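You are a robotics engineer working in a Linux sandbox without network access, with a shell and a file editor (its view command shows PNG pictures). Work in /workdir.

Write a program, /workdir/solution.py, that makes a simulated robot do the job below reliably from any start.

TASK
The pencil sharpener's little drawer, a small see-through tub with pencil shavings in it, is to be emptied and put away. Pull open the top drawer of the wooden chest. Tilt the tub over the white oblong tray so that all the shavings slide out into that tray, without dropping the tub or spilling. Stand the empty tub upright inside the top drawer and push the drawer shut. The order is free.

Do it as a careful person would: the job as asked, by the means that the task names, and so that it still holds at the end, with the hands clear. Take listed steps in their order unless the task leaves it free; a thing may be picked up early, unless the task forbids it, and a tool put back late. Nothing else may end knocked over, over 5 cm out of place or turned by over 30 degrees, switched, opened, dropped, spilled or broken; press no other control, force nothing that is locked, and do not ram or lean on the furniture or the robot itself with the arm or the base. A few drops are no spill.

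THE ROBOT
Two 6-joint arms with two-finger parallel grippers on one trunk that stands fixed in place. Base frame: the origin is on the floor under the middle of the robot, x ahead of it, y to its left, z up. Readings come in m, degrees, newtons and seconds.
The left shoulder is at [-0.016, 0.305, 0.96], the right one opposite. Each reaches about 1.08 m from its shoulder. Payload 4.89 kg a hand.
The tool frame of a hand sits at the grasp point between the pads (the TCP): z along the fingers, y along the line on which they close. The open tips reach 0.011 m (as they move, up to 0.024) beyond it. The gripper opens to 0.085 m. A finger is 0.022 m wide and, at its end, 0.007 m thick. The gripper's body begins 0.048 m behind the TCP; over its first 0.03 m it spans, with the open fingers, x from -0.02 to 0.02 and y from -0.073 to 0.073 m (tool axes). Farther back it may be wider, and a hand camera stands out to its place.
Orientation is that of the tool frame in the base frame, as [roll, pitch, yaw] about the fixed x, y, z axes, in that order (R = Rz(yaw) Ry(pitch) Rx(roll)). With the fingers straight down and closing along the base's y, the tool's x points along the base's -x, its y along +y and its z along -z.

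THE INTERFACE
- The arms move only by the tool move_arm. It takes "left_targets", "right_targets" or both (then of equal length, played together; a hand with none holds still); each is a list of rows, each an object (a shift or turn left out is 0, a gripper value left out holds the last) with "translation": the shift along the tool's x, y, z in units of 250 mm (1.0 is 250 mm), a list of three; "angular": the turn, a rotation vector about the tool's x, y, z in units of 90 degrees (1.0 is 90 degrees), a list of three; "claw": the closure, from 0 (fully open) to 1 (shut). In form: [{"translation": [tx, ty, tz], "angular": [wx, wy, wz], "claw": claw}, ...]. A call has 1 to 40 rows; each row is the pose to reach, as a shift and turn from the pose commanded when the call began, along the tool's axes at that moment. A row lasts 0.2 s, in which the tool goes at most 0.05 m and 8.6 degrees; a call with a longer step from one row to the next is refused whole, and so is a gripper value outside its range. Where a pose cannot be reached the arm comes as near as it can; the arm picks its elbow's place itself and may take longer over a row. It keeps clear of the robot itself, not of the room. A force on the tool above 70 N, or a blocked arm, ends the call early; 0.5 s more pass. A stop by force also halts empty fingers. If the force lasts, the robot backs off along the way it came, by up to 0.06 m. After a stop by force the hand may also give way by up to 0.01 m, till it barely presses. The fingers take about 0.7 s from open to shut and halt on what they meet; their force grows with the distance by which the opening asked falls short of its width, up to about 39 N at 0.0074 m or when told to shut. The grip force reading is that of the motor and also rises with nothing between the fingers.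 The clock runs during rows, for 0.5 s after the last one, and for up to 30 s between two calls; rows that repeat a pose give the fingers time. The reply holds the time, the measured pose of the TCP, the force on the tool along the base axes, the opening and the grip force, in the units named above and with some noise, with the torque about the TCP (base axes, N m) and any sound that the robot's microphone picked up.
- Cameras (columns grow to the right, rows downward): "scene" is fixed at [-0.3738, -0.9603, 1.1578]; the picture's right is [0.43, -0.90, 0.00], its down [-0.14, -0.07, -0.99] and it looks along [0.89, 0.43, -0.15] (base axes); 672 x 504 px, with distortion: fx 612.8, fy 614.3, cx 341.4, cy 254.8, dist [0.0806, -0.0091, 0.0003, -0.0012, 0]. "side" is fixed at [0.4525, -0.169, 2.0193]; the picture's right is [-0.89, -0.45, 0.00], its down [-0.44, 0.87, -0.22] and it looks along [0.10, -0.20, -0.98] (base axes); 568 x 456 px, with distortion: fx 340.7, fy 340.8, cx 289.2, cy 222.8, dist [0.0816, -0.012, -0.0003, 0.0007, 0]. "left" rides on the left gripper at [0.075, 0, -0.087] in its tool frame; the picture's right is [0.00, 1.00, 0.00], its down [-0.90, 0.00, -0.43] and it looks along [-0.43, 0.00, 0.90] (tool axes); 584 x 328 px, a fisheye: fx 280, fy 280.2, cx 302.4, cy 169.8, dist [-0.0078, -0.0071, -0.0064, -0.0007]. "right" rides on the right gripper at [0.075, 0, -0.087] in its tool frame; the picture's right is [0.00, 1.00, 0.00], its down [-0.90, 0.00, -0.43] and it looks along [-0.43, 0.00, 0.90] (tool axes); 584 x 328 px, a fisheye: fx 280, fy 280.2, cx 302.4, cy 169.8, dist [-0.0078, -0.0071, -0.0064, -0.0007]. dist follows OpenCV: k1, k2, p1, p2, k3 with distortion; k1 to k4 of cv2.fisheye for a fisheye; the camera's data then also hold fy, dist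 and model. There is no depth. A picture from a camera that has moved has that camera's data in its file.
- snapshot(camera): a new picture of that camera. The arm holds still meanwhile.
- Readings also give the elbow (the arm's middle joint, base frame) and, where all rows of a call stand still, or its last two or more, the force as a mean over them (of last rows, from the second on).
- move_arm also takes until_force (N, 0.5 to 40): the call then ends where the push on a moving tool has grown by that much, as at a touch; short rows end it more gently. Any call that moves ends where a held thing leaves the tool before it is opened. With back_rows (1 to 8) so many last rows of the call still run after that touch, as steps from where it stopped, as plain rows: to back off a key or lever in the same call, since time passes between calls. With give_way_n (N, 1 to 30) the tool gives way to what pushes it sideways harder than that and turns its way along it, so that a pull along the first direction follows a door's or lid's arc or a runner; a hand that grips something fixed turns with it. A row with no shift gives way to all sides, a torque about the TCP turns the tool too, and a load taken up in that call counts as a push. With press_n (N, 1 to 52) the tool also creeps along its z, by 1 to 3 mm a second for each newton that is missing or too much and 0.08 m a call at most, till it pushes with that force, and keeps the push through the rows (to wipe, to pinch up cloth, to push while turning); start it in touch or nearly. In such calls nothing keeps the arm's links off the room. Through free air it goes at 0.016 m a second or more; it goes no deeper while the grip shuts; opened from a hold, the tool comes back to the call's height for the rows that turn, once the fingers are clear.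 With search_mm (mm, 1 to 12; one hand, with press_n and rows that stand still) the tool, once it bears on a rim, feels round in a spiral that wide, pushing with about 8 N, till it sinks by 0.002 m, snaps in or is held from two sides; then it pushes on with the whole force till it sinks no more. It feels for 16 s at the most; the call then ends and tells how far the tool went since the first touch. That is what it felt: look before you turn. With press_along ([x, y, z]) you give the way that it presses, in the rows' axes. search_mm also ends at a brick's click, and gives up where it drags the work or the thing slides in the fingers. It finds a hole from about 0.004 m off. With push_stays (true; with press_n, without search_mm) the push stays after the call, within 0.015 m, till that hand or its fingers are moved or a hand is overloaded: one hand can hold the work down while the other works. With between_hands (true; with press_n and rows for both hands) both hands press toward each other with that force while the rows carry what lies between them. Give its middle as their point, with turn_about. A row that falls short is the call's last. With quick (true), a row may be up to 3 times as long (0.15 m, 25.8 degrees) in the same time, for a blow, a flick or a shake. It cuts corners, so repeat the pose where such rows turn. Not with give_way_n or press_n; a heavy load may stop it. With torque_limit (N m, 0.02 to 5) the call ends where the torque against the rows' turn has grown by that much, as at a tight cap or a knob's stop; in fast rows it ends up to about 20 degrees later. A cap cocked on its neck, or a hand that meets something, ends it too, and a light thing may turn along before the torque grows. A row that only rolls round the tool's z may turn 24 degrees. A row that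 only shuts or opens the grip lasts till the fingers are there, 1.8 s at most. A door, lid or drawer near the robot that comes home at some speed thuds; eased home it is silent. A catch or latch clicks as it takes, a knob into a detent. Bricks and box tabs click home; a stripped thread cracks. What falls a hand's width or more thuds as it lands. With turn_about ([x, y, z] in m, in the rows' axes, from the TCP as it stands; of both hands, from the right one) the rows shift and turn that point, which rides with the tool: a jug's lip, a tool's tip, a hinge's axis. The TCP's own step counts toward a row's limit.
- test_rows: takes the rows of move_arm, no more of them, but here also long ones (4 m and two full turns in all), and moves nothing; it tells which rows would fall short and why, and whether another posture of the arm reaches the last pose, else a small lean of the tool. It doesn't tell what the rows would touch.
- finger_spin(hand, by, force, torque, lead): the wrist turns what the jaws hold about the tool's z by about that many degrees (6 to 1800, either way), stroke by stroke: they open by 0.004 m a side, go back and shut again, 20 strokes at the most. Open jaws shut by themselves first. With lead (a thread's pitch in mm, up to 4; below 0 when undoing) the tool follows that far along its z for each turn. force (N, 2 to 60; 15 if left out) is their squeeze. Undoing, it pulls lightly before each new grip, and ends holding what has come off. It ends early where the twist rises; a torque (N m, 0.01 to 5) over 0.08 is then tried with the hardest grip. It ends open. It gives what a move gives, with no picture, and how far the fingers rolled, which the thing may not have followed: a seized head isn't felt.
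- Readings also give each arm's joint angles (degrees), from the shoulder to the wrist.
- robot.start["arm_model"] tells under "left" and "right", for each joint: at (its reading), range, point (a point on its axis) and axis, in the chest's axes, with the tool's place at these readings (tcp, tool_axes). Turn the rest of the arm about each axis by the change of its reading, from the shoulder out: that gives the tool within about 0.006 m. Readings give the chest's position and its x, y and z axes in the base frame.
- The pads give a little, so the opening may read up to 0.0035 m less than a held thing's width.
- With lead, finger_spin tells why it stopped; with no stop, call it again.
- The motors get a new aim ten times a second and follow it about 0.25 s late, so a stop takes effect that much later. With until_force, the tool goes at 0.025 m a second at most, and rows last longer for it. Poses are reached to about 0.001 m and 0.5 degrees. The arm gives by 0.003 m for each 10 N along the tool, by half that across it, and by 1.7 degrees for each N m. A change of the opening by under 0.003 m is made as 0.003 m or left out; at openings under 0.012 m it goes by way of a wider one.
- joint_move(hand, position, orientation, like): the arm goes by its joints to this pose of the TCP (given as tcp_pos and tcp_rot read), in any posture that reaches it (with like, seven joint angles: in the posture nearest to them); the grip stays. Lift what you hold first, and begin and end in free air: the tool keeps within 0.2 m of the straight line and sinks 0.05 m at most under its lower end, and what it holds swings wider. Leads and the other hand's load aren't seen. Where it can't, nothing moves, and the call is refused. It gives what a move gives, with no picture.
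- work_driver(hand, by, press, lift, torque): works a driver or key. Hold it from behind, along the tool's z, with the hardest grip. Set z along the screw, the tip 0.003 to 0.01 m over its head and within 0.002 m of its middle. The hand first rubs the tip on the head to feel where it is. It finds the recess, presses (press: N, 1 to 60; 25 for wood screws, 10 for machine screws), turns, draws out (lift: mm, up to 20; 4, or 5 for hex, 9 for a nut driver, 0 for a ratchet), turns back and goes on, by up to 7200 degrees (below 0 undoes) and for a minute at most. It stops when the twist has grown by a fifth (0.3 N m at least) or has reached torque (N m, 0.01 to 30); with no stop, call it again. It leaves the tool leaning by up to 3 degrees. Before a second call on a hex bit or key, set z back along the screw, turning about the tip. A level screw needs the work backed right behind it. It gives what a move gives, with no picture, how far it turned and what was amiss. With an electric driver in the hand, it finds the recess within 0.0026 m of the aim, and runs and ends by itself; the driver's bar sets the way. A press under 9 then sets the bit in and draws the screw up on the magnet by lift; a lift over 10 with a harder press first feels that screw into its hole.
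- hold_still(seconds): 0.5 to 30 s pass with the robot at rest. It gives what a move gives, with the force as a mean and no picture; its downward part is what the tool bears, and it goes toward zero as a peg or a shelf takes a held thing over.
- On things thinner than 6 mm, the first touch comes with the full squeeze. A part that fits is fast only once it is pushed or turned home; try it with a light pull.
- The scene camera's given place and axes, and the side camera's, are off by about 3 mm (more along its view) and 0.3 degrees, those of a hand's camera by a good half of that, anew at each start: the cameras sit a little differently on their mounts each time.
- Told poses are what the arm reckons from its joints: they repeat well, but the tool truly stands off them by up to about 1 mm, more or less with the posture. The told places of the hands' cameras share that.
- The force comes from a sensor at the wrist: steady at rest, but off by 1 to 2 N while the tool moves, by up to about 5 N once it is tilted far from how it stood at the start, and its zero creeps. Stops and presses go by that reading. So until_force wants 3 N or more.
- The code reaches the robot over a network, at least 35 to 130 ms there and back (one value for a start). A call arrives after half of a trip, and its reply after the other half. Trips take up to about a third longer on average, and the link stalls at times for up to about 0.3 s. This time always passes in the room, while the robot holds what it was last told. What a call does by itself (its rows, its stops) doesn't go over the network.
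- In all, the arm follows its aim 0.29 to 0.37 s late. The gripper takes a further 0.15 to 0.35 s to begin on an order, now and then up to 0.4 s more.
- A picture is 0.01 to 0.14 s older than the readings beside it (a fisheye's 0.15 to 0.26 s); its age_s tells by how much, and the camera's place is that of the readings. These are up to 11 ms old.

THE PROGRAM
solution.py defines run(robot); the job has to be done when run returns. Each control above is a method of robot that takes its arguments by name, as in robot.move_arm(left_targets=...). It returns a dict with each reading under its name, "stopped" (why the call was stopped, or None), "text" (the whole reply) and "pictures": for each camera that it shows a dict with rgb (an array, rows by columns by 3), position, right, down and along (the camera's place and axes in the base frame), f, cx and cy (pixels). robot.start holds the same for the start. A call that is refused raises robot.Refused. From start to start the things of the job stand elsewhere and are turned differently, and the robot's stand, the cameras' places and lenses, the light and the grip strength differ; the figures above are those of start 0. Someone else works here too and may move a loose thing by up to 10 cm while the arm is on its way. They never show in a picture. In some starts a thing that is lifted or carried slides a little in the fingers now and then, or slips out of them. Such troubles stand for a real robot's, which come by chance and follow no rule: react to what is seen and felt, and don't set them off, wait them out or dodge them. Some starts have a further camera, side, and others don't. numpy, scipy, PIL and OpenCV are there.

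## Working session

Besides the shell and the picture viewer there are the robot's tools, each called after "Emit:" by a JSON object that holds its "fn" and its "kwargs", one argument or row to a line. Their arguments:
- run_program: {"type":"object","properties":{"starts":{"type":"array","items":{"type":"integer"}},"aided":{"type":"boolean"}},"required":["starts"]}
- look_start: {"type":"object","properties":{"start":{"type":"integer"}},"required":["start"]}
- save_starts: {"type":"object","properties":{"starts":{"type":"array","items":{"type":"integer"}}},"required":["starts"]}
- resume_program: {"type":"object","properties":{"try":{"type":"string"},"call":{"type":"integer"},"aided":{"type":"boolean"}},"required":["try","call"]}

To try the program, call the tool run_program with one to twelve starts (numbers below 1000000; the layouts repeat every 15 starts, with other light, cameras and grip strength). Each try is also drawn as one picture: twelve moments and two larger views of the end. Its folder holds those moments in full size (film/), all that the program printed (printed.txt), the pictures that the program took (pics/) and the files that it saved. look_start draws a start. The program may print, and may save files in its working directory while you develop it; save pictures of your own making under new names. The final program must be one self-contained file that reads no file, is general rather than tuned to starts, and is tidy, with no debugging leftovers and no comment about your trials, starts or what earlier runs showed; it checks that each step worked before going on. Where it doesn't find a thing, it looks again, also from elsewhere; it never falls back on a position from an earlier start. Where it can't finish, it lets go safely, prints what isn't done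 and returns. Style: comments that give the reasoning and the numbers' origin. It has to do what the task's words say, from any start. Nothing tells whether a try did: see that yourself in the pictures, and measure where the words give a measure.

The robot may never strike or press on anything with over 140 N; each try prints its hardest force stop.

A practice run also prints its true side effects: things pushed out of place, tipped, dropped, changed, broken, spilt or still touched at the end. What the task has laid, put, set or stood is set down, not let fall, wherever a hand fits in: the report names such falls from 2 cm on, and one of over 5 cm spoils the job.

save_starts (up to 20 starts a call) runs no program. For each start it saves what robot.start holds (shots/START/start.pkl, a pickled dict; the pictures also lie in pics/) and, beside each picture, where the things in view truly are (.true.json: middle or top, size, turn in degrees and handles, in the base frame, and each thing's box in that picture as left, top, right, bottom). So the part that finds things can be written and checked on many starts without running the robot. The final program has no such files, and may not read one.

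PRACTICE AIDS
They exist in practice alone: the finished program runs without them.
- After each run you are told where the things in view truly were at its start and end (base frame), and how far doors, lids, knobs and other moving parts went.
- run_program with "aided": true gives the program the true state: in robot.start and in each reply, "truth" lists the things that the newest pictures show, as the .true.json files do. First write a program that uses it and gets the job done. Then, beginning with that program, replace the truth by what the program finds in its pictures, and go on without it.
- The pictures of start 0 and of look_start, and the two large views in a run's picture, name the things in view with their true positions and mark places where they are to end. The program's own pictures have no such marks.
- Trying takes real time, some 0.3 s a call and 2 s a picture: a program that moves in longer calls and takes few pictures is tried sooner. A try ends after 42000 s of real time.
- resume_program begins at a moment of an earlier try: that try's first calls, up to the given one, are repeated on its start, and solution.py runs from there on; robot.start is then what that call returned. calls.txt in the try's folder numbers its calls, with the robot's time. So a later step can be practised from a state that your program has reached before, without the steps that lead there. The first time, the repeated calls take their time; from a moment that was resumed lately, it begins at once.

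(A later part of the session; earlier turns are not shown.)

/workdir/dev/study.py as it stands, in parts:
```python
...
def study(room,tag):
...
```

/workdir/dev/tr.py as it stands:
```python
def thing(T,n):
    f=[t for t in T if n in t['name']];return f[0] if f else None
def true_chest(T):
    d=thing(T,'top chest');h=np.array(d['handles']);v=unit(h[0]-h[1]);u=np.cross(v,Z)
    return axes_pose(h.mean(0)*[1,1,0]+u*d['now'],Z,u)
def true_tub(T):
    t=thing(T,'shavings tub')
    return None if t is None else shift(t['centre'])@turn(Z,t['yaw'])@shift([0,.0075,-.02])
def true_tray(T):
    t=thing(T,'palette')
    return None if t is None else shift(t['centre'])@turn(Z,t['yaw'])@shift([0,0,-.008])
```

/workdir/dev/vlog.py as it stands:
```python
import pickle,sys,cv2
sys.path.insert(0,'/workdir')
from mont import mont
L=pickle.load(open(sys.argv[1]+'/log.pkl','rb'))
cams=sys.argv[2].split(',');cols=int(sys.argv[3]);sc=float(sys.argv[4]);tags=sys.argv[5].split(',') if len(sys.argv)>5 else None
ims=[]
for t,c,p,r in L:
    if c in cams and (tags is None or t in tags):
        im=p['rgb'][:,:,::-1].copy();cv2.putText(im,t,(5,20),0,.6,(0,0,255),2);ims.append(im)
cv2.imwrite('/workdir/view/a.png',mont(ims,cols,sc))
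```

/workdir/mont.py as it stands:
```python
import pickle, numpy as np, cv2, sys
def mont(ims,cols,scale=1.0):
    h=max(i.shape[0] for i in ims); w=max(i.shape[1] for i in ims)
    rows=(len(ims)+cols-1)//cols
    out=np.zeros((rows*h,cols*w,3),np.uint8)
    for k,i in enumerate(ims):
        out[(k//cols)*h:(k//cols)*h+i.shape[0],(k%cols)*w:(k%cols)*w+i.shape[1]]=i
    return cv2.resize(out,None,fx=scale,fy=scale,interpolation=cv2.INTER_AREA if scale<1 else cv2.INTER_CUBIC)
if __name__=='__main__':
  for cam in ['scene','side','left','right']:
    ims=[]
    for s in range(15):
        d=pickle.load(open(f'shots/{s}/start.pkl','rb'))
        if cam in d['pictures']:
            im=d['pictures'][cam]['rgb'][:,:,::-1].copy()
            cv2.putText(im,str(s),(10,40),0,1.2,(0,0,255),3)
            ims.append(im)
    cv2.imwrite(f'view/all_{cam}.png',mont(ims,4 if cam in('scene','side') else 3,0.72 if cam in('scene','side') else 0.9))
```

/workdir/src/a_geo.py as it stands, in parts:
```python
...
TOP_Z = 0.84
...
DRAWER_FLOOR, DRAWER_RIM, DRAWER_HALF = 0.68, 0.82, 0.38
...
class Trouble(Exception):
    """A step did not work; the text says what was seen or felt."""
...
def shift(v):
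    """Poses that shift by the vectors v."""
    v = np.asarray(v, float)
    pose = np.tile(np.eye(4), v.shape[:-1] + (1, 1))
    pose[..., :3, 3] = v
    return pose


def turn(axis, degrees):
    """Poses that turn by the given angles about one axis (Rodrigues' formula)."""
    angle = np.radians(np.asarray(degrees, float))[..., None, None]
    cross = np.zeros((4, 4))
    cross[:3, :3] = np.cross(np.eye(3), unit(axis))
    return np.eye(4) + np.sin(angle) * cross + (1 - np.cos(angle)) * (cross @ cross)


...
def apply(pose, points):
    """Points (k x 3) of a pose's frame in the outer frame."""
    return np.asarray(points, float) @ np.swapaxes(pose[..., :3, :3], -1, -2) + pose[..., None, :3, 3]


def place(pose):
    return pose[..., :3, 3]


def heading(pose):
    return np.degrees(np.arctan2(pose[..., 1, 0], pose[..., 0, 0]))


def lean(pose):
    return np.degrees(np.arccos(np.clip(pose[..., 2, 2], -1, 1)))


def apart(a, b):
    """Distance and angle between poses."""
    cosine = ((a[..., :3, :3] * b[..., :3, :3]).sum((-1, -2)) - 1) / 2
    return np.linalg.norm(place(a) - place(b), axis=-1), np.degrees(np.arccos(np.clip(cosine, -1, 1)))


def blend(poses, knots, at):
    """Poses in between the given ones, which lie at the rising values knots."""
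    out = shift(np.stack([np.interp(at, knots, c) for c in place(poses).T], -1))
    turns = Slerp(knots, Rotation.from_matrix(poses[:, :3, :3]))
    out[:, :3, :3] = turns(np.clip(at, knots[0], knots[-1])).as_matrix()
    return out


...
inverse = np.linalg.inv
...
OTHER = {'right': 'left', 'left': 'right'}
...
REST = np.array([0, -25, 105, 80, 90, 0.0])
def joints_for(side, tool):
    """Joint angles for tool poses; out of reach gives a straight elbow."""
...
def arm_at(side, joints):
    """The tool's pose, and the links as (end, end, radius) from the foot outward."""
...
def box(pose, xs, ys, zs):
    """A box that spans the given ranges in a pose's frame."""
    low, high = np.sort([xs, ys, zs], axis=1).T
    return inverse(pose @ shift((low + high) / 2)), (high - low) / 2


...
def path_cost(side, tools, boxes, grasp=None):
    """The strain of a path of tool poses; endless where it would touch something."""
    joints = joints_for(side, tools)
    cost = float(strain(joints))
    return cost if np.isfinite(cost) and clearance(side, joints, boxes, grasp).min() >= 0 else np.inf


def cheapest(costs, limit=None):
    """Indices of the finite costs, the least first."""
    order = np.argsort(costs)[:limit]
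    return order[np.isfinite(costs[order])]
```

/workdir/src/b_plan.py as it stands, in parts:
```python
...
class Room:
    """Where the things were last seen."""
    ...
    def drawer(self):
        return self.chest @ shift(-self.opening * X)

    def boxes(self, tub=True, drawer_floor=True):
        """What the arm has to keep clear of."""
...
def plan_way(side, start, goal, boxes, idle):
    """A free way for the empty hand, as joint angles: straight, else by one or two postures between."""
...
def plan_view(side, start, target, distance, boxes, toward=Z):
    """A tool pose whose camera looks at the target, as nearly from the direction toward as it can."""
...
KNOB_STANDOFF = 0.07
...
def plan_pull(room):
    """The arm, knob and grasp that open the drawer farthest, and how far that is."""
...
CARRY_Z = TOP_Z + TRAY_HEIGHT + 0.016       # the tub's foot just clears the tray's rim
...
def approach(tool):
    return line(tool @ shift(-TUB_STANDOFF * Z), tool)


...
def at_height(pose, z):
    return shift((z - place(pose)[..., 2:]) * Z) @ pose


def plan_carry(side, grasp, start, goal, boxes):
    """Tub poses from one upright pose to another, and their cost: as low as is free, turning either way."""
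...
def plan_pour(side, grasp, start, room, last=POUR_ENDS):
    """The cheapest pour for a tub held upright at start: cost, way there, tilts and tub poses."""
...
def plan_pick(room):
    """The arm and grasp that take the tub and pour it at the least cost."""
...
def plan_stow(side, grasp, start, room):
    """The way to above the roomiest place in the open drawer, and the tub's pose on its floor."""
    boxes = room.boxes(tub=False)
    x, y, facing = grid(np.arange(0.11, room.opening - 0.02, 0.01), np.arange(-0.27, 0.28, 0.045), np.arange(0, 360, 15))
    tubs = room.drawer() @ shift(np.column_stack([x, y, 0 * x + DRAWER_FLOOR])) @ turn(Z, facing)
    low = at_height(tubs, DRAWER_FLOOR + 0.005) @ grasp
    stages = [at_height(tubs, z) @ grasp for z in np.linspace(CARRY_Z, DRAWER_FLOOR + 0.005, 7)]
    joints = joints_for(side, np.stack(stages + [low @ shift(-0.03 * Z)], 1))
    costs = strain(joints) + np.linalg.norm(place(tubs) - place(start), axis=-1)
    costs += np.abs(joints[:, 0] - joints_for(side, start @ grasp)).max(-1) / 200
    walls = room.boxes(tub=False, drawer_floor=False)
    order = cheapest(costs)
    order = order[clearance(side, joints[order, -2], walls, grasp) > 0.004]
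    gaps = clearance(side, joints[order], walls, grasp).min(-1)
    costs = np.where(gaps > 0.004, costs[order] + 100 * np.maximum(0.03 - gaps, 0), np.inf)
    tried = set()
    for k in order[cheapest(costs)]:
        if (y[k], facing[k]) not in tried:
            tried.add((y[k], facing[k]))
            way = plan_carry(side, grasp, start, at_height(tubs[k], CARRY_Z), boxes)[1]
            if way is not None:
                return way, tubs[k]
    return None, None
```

```bash
cd /workdir/src && python3 - <<'E'
s=open('b_plan.py').read()
s=s.replace("""    for k in order[cheapest(costs, 150)]:
        way = plan_carry(side, grasp, start, at_height(tubs[k], CARRY_Z), boxes)[1]
        if way is not None:
            return way, tubs[k]
""","""    tried = set()
    for k in order[cheapest(costs)]:
        if (y[k], facing[k]) not in tried:
            tried.add((y[k], facing[k]))
            way = plan_carry(side, grasp, start, at_height(tubs[k], CARRY_Z), boxes)[1]
            if way is not None:
                return way, tubs[k]
""")
open('b_plan.py','w').write(s)
E
cat > d_arm.py <<'E'
# -------------------------------------------------------------------- moving
class Arms:
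    """Moves either arm along paths of tool poses and keeps the newest readings."""

    def __init__(self, robot):
        self.robot, self.reading = robot, robot.start

    def tool(self, side):
        pose = shift(self.reading[side + '_tcp_pos'])
        pose[:3, :3] = Rotation.from_euler('xyz', self.reading[side + '_tcp_rot'], degrees=True).as_matrix()
        return pose

    def joints(self, side):
        return np.delete(np.array(self.reading[side + '_joint angles'], float), 2)

    def width(self, side):
        return self.reading[side + '_width']

    def force(self, side):
        return np.array(self.reading[side + '_contact_force'], float)

    def picture(self, camera):
        return self.robot.snapshot(camera=camera)['pictures'][camera]

    def send(self, side, rows, **options):
        self.reading = self.robot.move_arm(**{side + '_targets': rows}, **options)
        return self.reading['stopped']

    def grip(self, side, claw):
        self.send(side, [{'claw': claw}] * 2)

    def wait(self, seconds):
        self.reading = self.robot.hold_still(seconds=seconds)

    def follow(self, side, tools, step=0.04, degrees=7.0, **options):
        """Go through the tool poses, a row by so much at most; tells why it was stopped, if so."""
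        tools = np.concatenate([self.tool(side)[None], np.reshape(tools, (-1, 4, 4))])
        far, angle = apart(tools[:-1], tools[1:])
        swing = np.abs(np.diff(np.unwrap(joints_for(side, tools), period=360, axis=0), axis=0)).max(-1)
        knots = np.cumsum(np.r_[0, np.max([far / step, angle / degrees, swing / (1.3 * degrees)], 0) + 1e-6])
        for begin, end in itertools.pairwise(np.linspace(0, knots[-1], int(knots[-1] / 35) + 2)):
            # Each call speeds up and slows down over two rows, and its last row lets the arm settle.
            count = int(end - begin) + 3
            speeds = np.minimum(np.minimum(np.arange(1, count + 1), np.arange(count, 0, -1)), 3)
            at = begin + (end - begin) * np.r_[np.cumsum(speeds) / speeds.sum(), 1]
            rows = [{'translation': (place(pose) / 0.25).tolist(),
                     'angular': (Rotation.from_matrix(pose[:3, :3]).as_rotvec(degrees=True) / 90).tolist()}
                    for pose in inverse(self.tool(side)) @ blend(tools, knots, at)]
            stopped = self.send(side, rows, **options)
            if stopped:
                return stopped
            far, angle = apart(self.tool(side), blend(tools, knots, [end])[0])
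            if (far > 0.012 or angle > 4) and 'give_way_n' not in options:
                return 'it fell short by %.3f m and %.0f degrees' % (far, angle)
        return None

    def go(self, side, tools, *pace, **options):
        """As follow, where nothing is expected in the way."""
        stopped = self.follow(side, tools, *pace, **options)
        if stopped:
            raise Trouble('the %s arm stopped: %s' % (side, stopped))

    def travel(self, side, tool, boxes):
        """Take the empty hand to a pose by a free way, with the other arm at rest."""
        self.rest(OTHER[side], boxes)
        self._by_joints(side, joints_for(side, tool), boxes)

    def rest(self, side, boxes):
        if np.abs(self.joints(side) - REST)[:5].max() > 4:
            self._by_joints(side, np.r_[REST[:5], np.clip(self.joints(side)[5], -160, 160)], boxes)

    def _by_joints(self, side, goal, boxes):
        way = plan_way(side, self.joints(side), goal, boxes, self.joints(OTHER[side]))
        self.go(side, arm_at(side, way[1:])[0])


E
cat > ../dev/aided.py <<'E'
import pickle
LOG=[]
def show(A,side,tag):
    r=A.reading;n=side
    print(tag,'t',r['clock'],r[n+'_tcp_pos'],'F',r[n+'_contact_force'],'w',r[n+'_width'],r[n+'_grasp_force'],'q',np.round(r[n+'_joint angles']).tolist(),r['stopped'],[l for l in r['text'].split('\n') if not l.startswith(('left','right','chest','clock'))])
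def run(robot):
    try: run2(robot)
    finally: pickle.dump(LOG,open('log.pkl','wb'))
def run2(robot):
    A=Arms(robot);T=robot.start['truth']
    room=Room(true_chest(T));room.tub=true_tub(T);room.tray=true_tray(T)
    def look(tag,*cams):
        for c in cams:
            if c=='side' and 'side' not in robot.start['pictures']: continue
            r=robot.snapshot(camera=c);LOG.append((tag,c,dict(r['pictures'][c]),{k:v for k,v in {**A.reading,**r}.items() if k not in('pictures','arm_model')}))
            for n,f in(('tub',true_tub),('tray',true_tray)):
                p=f(r['truth'])
                if p is not None:
                    if apart(p,getattr(room,n))[0]>.004 and (n=='tray' or not tag.startswith('h')): print('MOVED',n,tag,place(p)-place(getattr(room,n)))
                    setattr(room,n,p)
            t=thing(r['truth'],'paper')
            if t: room.clutter=[box(shift(t['centre'])@turn(Z,t['yaw']),*[(-a/2,a/2) for a in t['size']])]
            t=thing(r['truth'],'shavings tub')
            if t and tag.startswith('h') and c==side: print('  inhand',tag,apply(inverse(A.tool(side)),[t['centre']]).round(4),t['tilt'],t['foot_top_z'])
    for y in(-.17,.1):
        tgt=apply(room.chest,[(.21,y,TOP_Z)])[0]
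        (c,tool),side=min(((plan_view(s,A.joints(s),tgt,.48,room.boxes()),s) for s in ['right']),key=lambda a:a[0][0])
        A.travel(side,tool,room.boxes());show(A,side,'view');look('over',side)
    side,y,g,d=plan_pull(room);print('pull',side,y,d)
    k=room.chest@g
    A.travel(side,k@shift(-.15*Z) if path_cost(side,(k@shift(-.15*Z))[None],room.boxes())<9 else k@shift(-KNOB_STANDOFF*Z),room.boxes());look('k0',side)
    A.go(side,k@shift(-KNOB_STANDOFF*Z));look('k1',side)
    A.go(side,k,.01,until_force=8);A.grip(side,1);show(A,side,'kgrip');look('k2',side)
    A.follow(side,room.chest@shift(-.03*X)@g,.01,give_way_n=5);show(A,side,'pull')
    A.follow(side,room.chest@shift(-d*X)@g,.015,give_way_n=5);show(A,side,'pull');look('k3',side,'scene')
    room.opening=d;kside=side;kpose=A.tool(side);kg=g
    A.grip(side,0);A.go(side,A.tool(side)@shift(-KNOB_STANDOFF*Z));look('k4',side)
    c,side,g=plan_pick(room);print('pick',c,side,heading(g),180-lean(g))
    tgt=apply(room.drawer(),[(d/2+.03,-.05,DRAWER_FLOOR)])[0]
    A.travel(side,plan_view(side,A.joints(side),tgt,.45,room.boxes())[1],room.boxes());look('in',side,'side')
    for i in range(3):
        was=room.tub
        c,side,g=plan_pick(room)
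        A.travel(side,approach(room.tub@g)[0],room.boxes());show(A,side,'pre');look('pre',side,'scene')
        if apart(was,room.tub)[0]<.004: break
    A.go(side,room.tub@g@shift(-.045*Z),.02);look('pre2',side)
    A.go(side,room.tub@g,.01,until_force=6);look('at',side)
    A.grip(side,1);show(A,side,'grip');look('h0',side)
    up=at_height(room.tub,CARRY_Z);A.go(side,up@g,.01);show(A,side,'lift');look('h1',side)
    c,way,tilts,tubs=plan_pour(side,g,up,room)
    try:
        A.go(side,way@g,.025,6);show(A,side,'over');look('h2',side,'scene')
        A.go(side,tubs[:13]@g,.02,5);look('h60',side)
        A.go(side,tubs[13:22]@g,.01,2.5);look('h105',side,'scene')
        A.go(side,tubs[22:25]@g,.01,2.5);look('h120',side)
        A.go(side,tubs[25:]@g,.01,2.5);A.wait(1);show(A,side,'poured');look('h130',side,'scene')
        A.go(side,tubs[::-1][:16]@g,.03,7);look('hb55',side)
        A.go(side,tubs[::-1][16:]@g,.03,7);look('hb0',side)
        way,tub=plan_stow(side,g,tubs[0],room)
        A.go(side,way@g,.03,7);show(A,side,'overdr');look('hd0',side,'side')
        A.go(side,at_height(tub,DRAWER_FLOOR+.05)@g,.02);look('hd1',side)
    except Trouble as e:
        print(e);show(A,side,'trouble');look('htr',side,'scene','side');return
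    print(A.follow(side,at_height(tub,DRAWER_FLOOR-.02)@g,.004,until_force=4));show(A,side,'down');look('hd2',side,'scene')
    A.grip(side,0);A.go(side,A.tool(side)@shift(-.03*Z),.01);look('hr0',side)
    A.go(side,shift(.17*Z)@A.tool(side));look('hr1',side,'side')
    tgt=place(room.tray);A.travel(side,plan_view(side,A.joints(side),tgt,.25,room.boxes())[1],room.boxes());look('hpile',side)
    side=kside
    A.travel(side,kpose@shift(-KNOB_STANDOFF*Z),room.boxes());look('k5',side)
    A.go(side,kpose,.01,until_force=8);A.grip(side,1);show(A,side,'kgrip')
    A.follow(side,room.chest@shift(-.03*X)@kg,.015,give_way_n=5);show(A,side,'push')
    A.follow(side,room.chest@shift(.012*X)@kg,.004,until_force=20);show(A,side,'push')
    A.grip(side,0);A.go(side,A.tool(side)@shift(-KNOB_STANDOFF*Z));look('k6',side)
    A.rest(side,room.boxes());look('end','scene')
E
cd ..; cat src/a_geo.py src/b_plan.py src/d_arm.py dev/tr.py dev/aided.py > solution.py
```

```text
(no output)
```

Emit:
{"fn": "run_program", "kwargs": {
  "starts": [2,4,0],
  "aided": true
}}

```text
start 2: the program crashed; ended at 37 s after 20 calls; force stops 0; side effects: none; picture: runs/004_start2/film.png
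truly, at the start (base frame, m): top chest drawer middle [0.923, 0.15, 0.734], slid to 0.0 (shut 0.0, open 0.343); shavings tub middle [1.051, -0.148, 0.86], turned 28.0 degrees; palette tray middle [0.882, 0.118, 0.848], turned 110.0 degrees
truly, at the end (base frame, m): top chest drawer middle [0.625, 0.15, 0.734], slid to 0.2985 (shut 0.0, open 0.343); shavings tub middle [1.051, -0.148, 0.86], turned 28.0 degrees; palette tray middle [0.882, 0.118, 0.848], turned 110.0 degrees; top chest drawer inside top [0.683, 0.15, 0.717], turned -90.0 degrees; masking tape middle [0.643, -0.07, 0.729], turned -90.0 degrees; eraser middle [0.583, 0.19, 0.723], turned -80.0 degrees
truly, parts that move: top chest drawer slides from 0 (shut) to 343 (open) mm: 0 at the start, 0 to 298.5 on the way, 298.5 at the end; second chest drawer slides from 0 (shut) to 343 (open) mm: 0 at the start, 0 to 0 on the way, 0 at the end; third chest drawer slides from 0 (shut) to 343 (open) mm: -0 at the start, -0 to -0 on the way, -0 at the end
view t 6.7 [0.8633, -0.0794, 1.1993] F [0.2, 2.0, 2.6] w 0.0851 0.2 q [10.0, 42.0, 0.0, 32.0, 98.0, 76.0, 132.0] None []
view t 9.2 [0.8179, 0.132, 1.1691] F [0.8, 2.7, 3.8] w 0.0851 0.0 q [24.0, 47.0, 0.0, 36.0, 118.0, 74.0, 131.0] None []
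pull left -0.201 0.3
kgrip t 26.6 [0.7453, -0.0512, 0.7554] F [2.8, -3.3, -0.3] w 0.0339 26.3 q [31.0, 58.0, 0.0, 81.0, 176.0, 109.0, 25.0] None []
pull t 28.5 [0.7178, -0.0513, 0.7555] F [5.8, -3.8, -0.7] w 0.0339 27.0 q [32.0, 57.0, 0.0, 86.0, 178.0, 110.0, 26.0] None []
pull t 33.5 [0.4467, -0.051, 0.7555] F [5.8, 1.2, -0.7] w 0.0339 26.9 q [49.0, 44.0, 0.0, 118.0, 191.0, 119.0, 42.0] None []
Traceback (most recent call last):
  File "solution.py", line 634, in run
    try: run2(robot)
         ~~~~^^^^^^^
  File "solution.py", line 665, in run2
    c,side,g=plan_pick(room);print('pick',c,side,heading(g),180-lean(g))
                                                 ~~~~~~~^^^
  File "solution.py", line 83, in heading
    return np.degrees(np.arctan2(pose[..., 1, 0], pose[..., 0, 0]))
                                 ~~~~^^^^^^^^^^^
TypeError: 'NoneType' object is not subscriptable

start 4: the program ran to its end; ended at 147 s after 81 calls; force stops 0; side effects: none; picture: runs/004_start4/film.png
truly, at the start (base frame, m): top chest drawer middle [0.873, 0.15, 0.734], slid to 0.0 (shut 0.0, open 0.343); shavings tub middle [0.951, -0.183, 0.86], turned -153.0 degrees; palette tray middle [1.044, 0.045, 0.848], turned 84.0 degrees
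truly, at the end (base frame, m): top chest drawer middle [0.873, 0.15, 0.734], slid to 0.0 (shut 0.0, open 0.343); shavings tub middle [0.854, 0.004, 0.749], turned 74.0 degrees; palette tray middle [1.044, 0.045, 0.848], turned 84.0 degrees
truly, parts that move: top chest drawer slides from 0 (shut) to 343 (open) mm: 0 at the start, 0 to 298.9 on the way, 0 at the end; second chest drawer slides from 0 (shut) to 343 (open) mm: 0 at the start, 0 to 0 on the way, 0 at the end; third chest drawer slides from 0 (shut) to 343 (open) mm: -0 at the start, -0 to -0 on the way, -0 at the end; pencil tin lid turns from 0 (shut) to 104 (open) degrees: 104 at the start, 104 to 104 on the way, 104 at the end

over t 65.3 [1.0194, -0.0108, 0.8958] F [0.8, -2.8, 0.1] w 0.0808 29.2 q [10.0, 74.0, 0.0, 33.0, 158.0, 66.0, 162.0] None []
  inhand h2 [[ 0.0011 -0.0012  0.0047]] 1 [0.874, 0.915]
  inhand h60 [[ 0.0017 -0.0017  0.0038]] 60 [0.861, 0.972]
  inhand h105 [[ 0.0025 -0.002   0.0041]] 105 [0.897, 1.009]
  inhand h120 [[ 0.0023 -0.0022  0.0041]] 121 [0.946, 1.057]
poured t 82.0 [1.0151, 0.0169, 1.0339] F [0.9, -3.5, -0.2] w 0.0804 29.0 q [15.0, 84.0, 0.0, 19.0, 197.0, 80.0, 43.0] None []
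  inhand h130 [[ 0.0026 -0.0019  0.0042]] 130 [0.978, 1.084]
  inhand hb55 [[ 0.0023 -0.0015  0.0047]] 56 [0.861, 0.97]
  inhand hb0 [[ 0.001  -0.0016  0.0047]] 1 [0.873, 0.914]
overdr t 97.6 [0.5578, 0.0178, 0.8932] F [0.1, 0.1, -0.2] w 0.0804 28.7 q [40.0, 60.0, 0.0, 39.0, 51.0, 118.0, -23.0] None []
  inhand hd0 [[ 0.0017 -0.0014  0.0044]] 0 [0.872, 0.912]
  inhand hd1 [[ 0.0071 -0.0007  0.0034]] 9 [0.732, 0.786]
stopped in row 7 (right hand): the force on the tool changed by as much as was asked; the commanded pose now lies on the row's line, as far along as the tool got
down t 102.8 [0.5562, 0.0147, 0.7382] F [-0.8, 0.6, 0.9] w 0.0775 26.7 q [40.0, 68.0, 0.0, 46.0, 66.0, 118.0, -23.0] stopped in row 7 (right hand): the force on the tool changed by as much as was asked; the commanded pose now lies on the row's line, as far along as the tool got ["stopped in row 7 (right hand): the force on the tool changed by as much as was asked; the commanded pose now lies on the row's line, as far along as the tool got"]
  inhand hd2 [[ 0.0176 -0.0007  0.0007]] 20 [0.72, 0.784]
  inhand hr0 [[ 0.0146 -0.0005  0.0324]] 21 [0.717, 0.782]
  inhand hr1 [[-0.1228 -0.0024  0.1333]] 21 [0.717, 0.782]
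  inhand hpile [[-0.4565  0.0435 -0.0466]] 21 [0.717, 0.782]
kgrip t 130.0 [0.3965, -0.0509, 0.7563] F [3.6, -0.1, 0.7] w 0.034 30.8 q [54.0, 43.0, 0.0, 121.0, 190.0, 121.0, 46.0] None []
push t 135.0 [0.6626, -0.0509, 0.756] F [-1.5, -1.6, 0.5] w 0.034 31.2 q [35.0, 53.0, 0.0, 93.0, 180.0, 112.0, 28.0] None []
push t 138.2 [0.6977, -0.0509, 0.7555] F [5.9, -3.3, 0.4] w 0.034 30.9 q [33.0, 55.0, 0.0, 88.0, 178.0, 111.0, 26.0] stopped in row 13 (left hand): the force on the tool changed by as much as was asked; the commanded pose now lies on the row's line, as far along as the tool got ['heard: click', "stopped in row 13 (left hand): the force on the tool changed by as much as was asked; the commanded pose now lies on the row's line, as far along as the tool got"]
MOVED tub k6 [0.299 0.    0.   ]

start 0: the program ran to its end; ended at 129 s after 78 calls; force stops 0; side effects: none; picture: runs/004_start0/film.png
truly, at the start (base frame, m): top chest drawer middle [0.724, -0.582, 0.734], slid to 0.0 (shut 0.0, open 0.343); shavings tub middle [0.523, -0.851, 0.86], turned 163.0 degrees; palette tray middle [0.815, -0.707, 0.848], turned -67.0 degrees
truly, at the end (base frame, m): top chest drawer middle [0.724, -0.582, 0.734], slid to 0.0 (shut 0.0, open 0.343); shavings tub middle [0.738, -0.541, 0.746], turned -35.0 degrees; palette tray middle [0.815, -0.707, 0.848], turned -67.0 degrees
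truly, parts that move: top chest drawer slides from 0 (shut) to 343 (open) mm: 0 at the start, 0 to 238.6 on the way, 0 at the end; second chest drawer slides from 0 (shut) to 343 (open) mm: 0 at the start, 0 to 0 on the way, 0 at the end; third chest drawer slides from 0 (shut) to 343 (open) mm: -0 at the start, -0 to -0 on the way, -0 at the end; pencil tin lid turns from 0 (shut) to 104 (open) degrees: 104 at the start, 104 to 104 on the way, 104 at the end
r t 57.7 [0.8184, -0.7561, 0.8944] F [1.0, 1.5, -0.2] w 0.076 38.6 q [-47.0, 50.0, 0.0, 69.0, 116.0, 36.0, 86.0] None []
  inhand h2 [[0.0041 0.0004 0.0098]] 1 [0.872, 0.913]
  inhand h60 [[ 0.0046 -0.0002  0.0093]] 60 [0.863, 0.977]
  inhand h105 [[0.005  0.0002 0.0096]] 105 [0.866, 0.981]
  inhand h120 [[ 0.0057 -0.0001  0.0099]] 120 [0.902, 1.016]
poured t 73.4 [0.8186, -0.6881, 1.0031] F [1.5, 2.7, 4.3] w 0.076 38.1 q [-19.0, 54.0, 0.0, 85.0, 224.0, 126.0, 36.0] None []
  inhand h130 [[ 0.0049 -0.0006  0.0102]] 130 [0.944, 1.053]
  inhand hb55 [[ 0.0044 -0.0009  0.0101]] 55 [0.865, 0.976]
  inhand hb0 [[0.0041 0.0004 0.0101]] 0 [0.872, 0.913]
overdr t 87.1 [0.5701, -0.3633, 0.8943] F [-0.6, -0.8, 2.0] w 0.076 39.1 q [5.0, 36.0, 0.0, 83.0, 73.0, 121.0, -26.0] None []
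  inhand hd0 [[ 0.0043 -0.0004  0.0098]] 0 [0.871, 0.912]
  inhand hd1 [[0.0044 0.0003 0.0101]] 0 [0.73, 0.77]
stopped in row 3 (right hand): the force on the tool changed by as much as was asked; the commanded pose now lies on the row's line, as far along as the tool got
down t 91.4 [0.57, -0.3625, 0.7508] F [-1.2, -0.4, 4.6] w 0.076 37.8 q [5.0, 48.0, 0.0, 86.0, 88.0, 121.0, -26.0] stopped in row 3 (right hand): the force on the tool changed by as much as was asked; the commanded pose now lies on the row's line, as far along as the tool got ["stopped in row 3 (right hand): the force on the tool changed by as much as was asked; the commanded pose now lies on the row's line, as far along as the tool got"]
  inhand hd2 [[ 0.0037 -0.0004  0.01  ]] 0 [0.728, 0.769]
  inhand hr0 [[ 0.0005 -0.0061  0.0385]] 13 [0.718, 0.774]
  inhand hr1 [[-0.138  -0.0053  0.138 ]] 14 [0.717, 0.774]
  inhand hpile [[-0.1888  0.3801  0.1914]] 14 [0.717, 0.774]
kgrip t 113.1 [0.5699, -0.144, 0.7545] F [4.3, 3.6, 1.9] w 0.0339 39.0 q [33.0, 46.0, 0.0, 114.0, 173.0, 138.0, 72.0] None []
push t 117.2 [0.717, -0.2912, 0.7545] F [-4.4, 1.1, 3.2] w 0.0339 38.9 q [13.0, 52.0, 0.0, 105.0, 190.0, 130.0, 46.0] None []
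push t 120.2 [0.7391, -0.313, 0.7545] F [-4.3, 0.5, 2.4] w 0.0339 38.3 q [10.0, 53.0, 0.0, 103.0, 190.0, 129.0, 43.0] stopped in row 12 (right hand): the force on the tool changed by as much as was asked; the commanded pose now lies on the row's line, as far along as the tool got ['heard: click', "stopped in row 12 (right hand): the force on the tool changed by as much as was asked; the commanded pose now lies on the row's line, as far along as the tool got"]
MOVED tub k6 [ 0.16910788 -0.16907414  0.        ]
```

```bash
cd /workdir
python3 dev/vlog.py runs/004_start4 right,left 4 0.8 over,k0,k1,in,pre,pre2,at,h0,h2,h105,h120,h130,hd0,hr1,hpile; cp view/a.png view/b.png;  python3 dev/vlog.py runs/004_start0 right,left 4 0.8 over,in,h2,h105,h120,hr1,hpile; python3 - <<'E'
import pickle
for r in ('004_start4','004_start0'):
  seen=set()
  for t,c,p,d in pickle.load(open(f'/workdir/runs/{r}/log.pkl','rb')):
    for x in d['truth']:
        if x['name'] not in seen and any(k in x['name'] for k in('inside','tape','eraser','paper')) or x['name'] not in seen and t=='in': print(t,x)
        seen.add(x['name'])
  print(seen)
E
grep -E "^(grip|lift|pick|  inhand h[01] )" runs/004_start4/printed.txt
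```

```text
over {'name': 'paper tray', 'centre': [0.94, 0.296, 0.872], 'size': [0.255, 0.345, 0.065], 'yaw': -90.0, 'tilt': 0, 'foot_top_z': [0.84, 0.905]}
k3 {'name': 'top chest drawer inside', 'top': [0.632, 0.15, 0.717], 'size': [0.687, 0.354], 'yaw': -90.0}
k3 {'name': 'masking tape', 'centre': [0.592, -0.07, 0.729], 'size': [0.112, 0.112, 0.025], 'yaw': -90.0, 'tilt': 0, 'foot_top_z': [0.717, 0.742]}
k3 {'name': 'eraser', 'centre': [0.532, 0.19, 0.723], 'size': [0.052, 0.02, 0.011], 'yaw': -80.0, 'tilt': 0, 'foot_top_z': [0.717, 0.728]}
{'electric pencil sharpener cord', 'top chest drawer inside', 'pencil tin lid', 'colouring pencil', 'third chest drawer', 'paper tray', 'masking tape', 'electric pencil sharpener plug', 'electric pencil sharpener', 'second chest drawer', 'palette tray', 'shavings tub', 'sponge', 'top chest drawer', 'eraser'}
over {'name': 'paper tray', 'centre': [0.973, -0.478, 0.872], 'size': [0.255, 0.345, 0.065], 'yaw': -135.0, 'tilt': 0, 'foot_top_z': [0.84, 0.905]}
k3 {'name': 'top chest drawer inside', 'top': [0.596, -0.454, 0.717], 'size': [0.687, 0.354], 'yaw': -135.0}
k3 {'name': 'eraser', 'centre': [0.553, -0.355, 0.723], 'size': [0.052, 0.02, 0.011], 'yaw': -125.0, 'tilt': 0, 'foot_top_z': [0.717, 0.728]}
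in {'name': 'masking tape', 'centre': [0.412, -0.581, 0.729], 'size': [0.112, 0.112, 0.025], 'yaw': -135.0, 'tilt': 0, 'foot_top_z': [0.717, 0.742]}
{'electric pencil sharpener cord', 'top chest drawer inside', 'pencil tin lid', 'colouring pencil', 'third chest drawer', 'paper tray', 'masking tape', 'electric pencil sharpener plug', 'electric pencil sharpener', 'second chest drawer', 'palette tray', 'shavings tub', 'sponge', 'top chest drawer', 'eraser'}
pick 4.992899862834122 right 180.0 54.0
grip t 60.0 [0.9489, -0.1842, 0.8616] F [0.2, -3.4, -0.2] w 0.0808 29.5 q [1.0, 58.0, 0.0, 73.0, 182.0, 69.0, 164.0] None []
  inhand h0 [[ 0.0012 -0.0014  0.0044]] 0 [0.84, 0.88]
lift t 62.3 [0.9506, -0.1814, 0.8937] F [1.2, -3.0, -0.6] w 0.0808 29.7 q [2.0, 55.0, 0.0, 73.0, 180.0, 71.0, 165.0] None []
  inhand h1 [[ 0.0013 -0.0016  0.0047]] 1 [0.871, 0.913]
```

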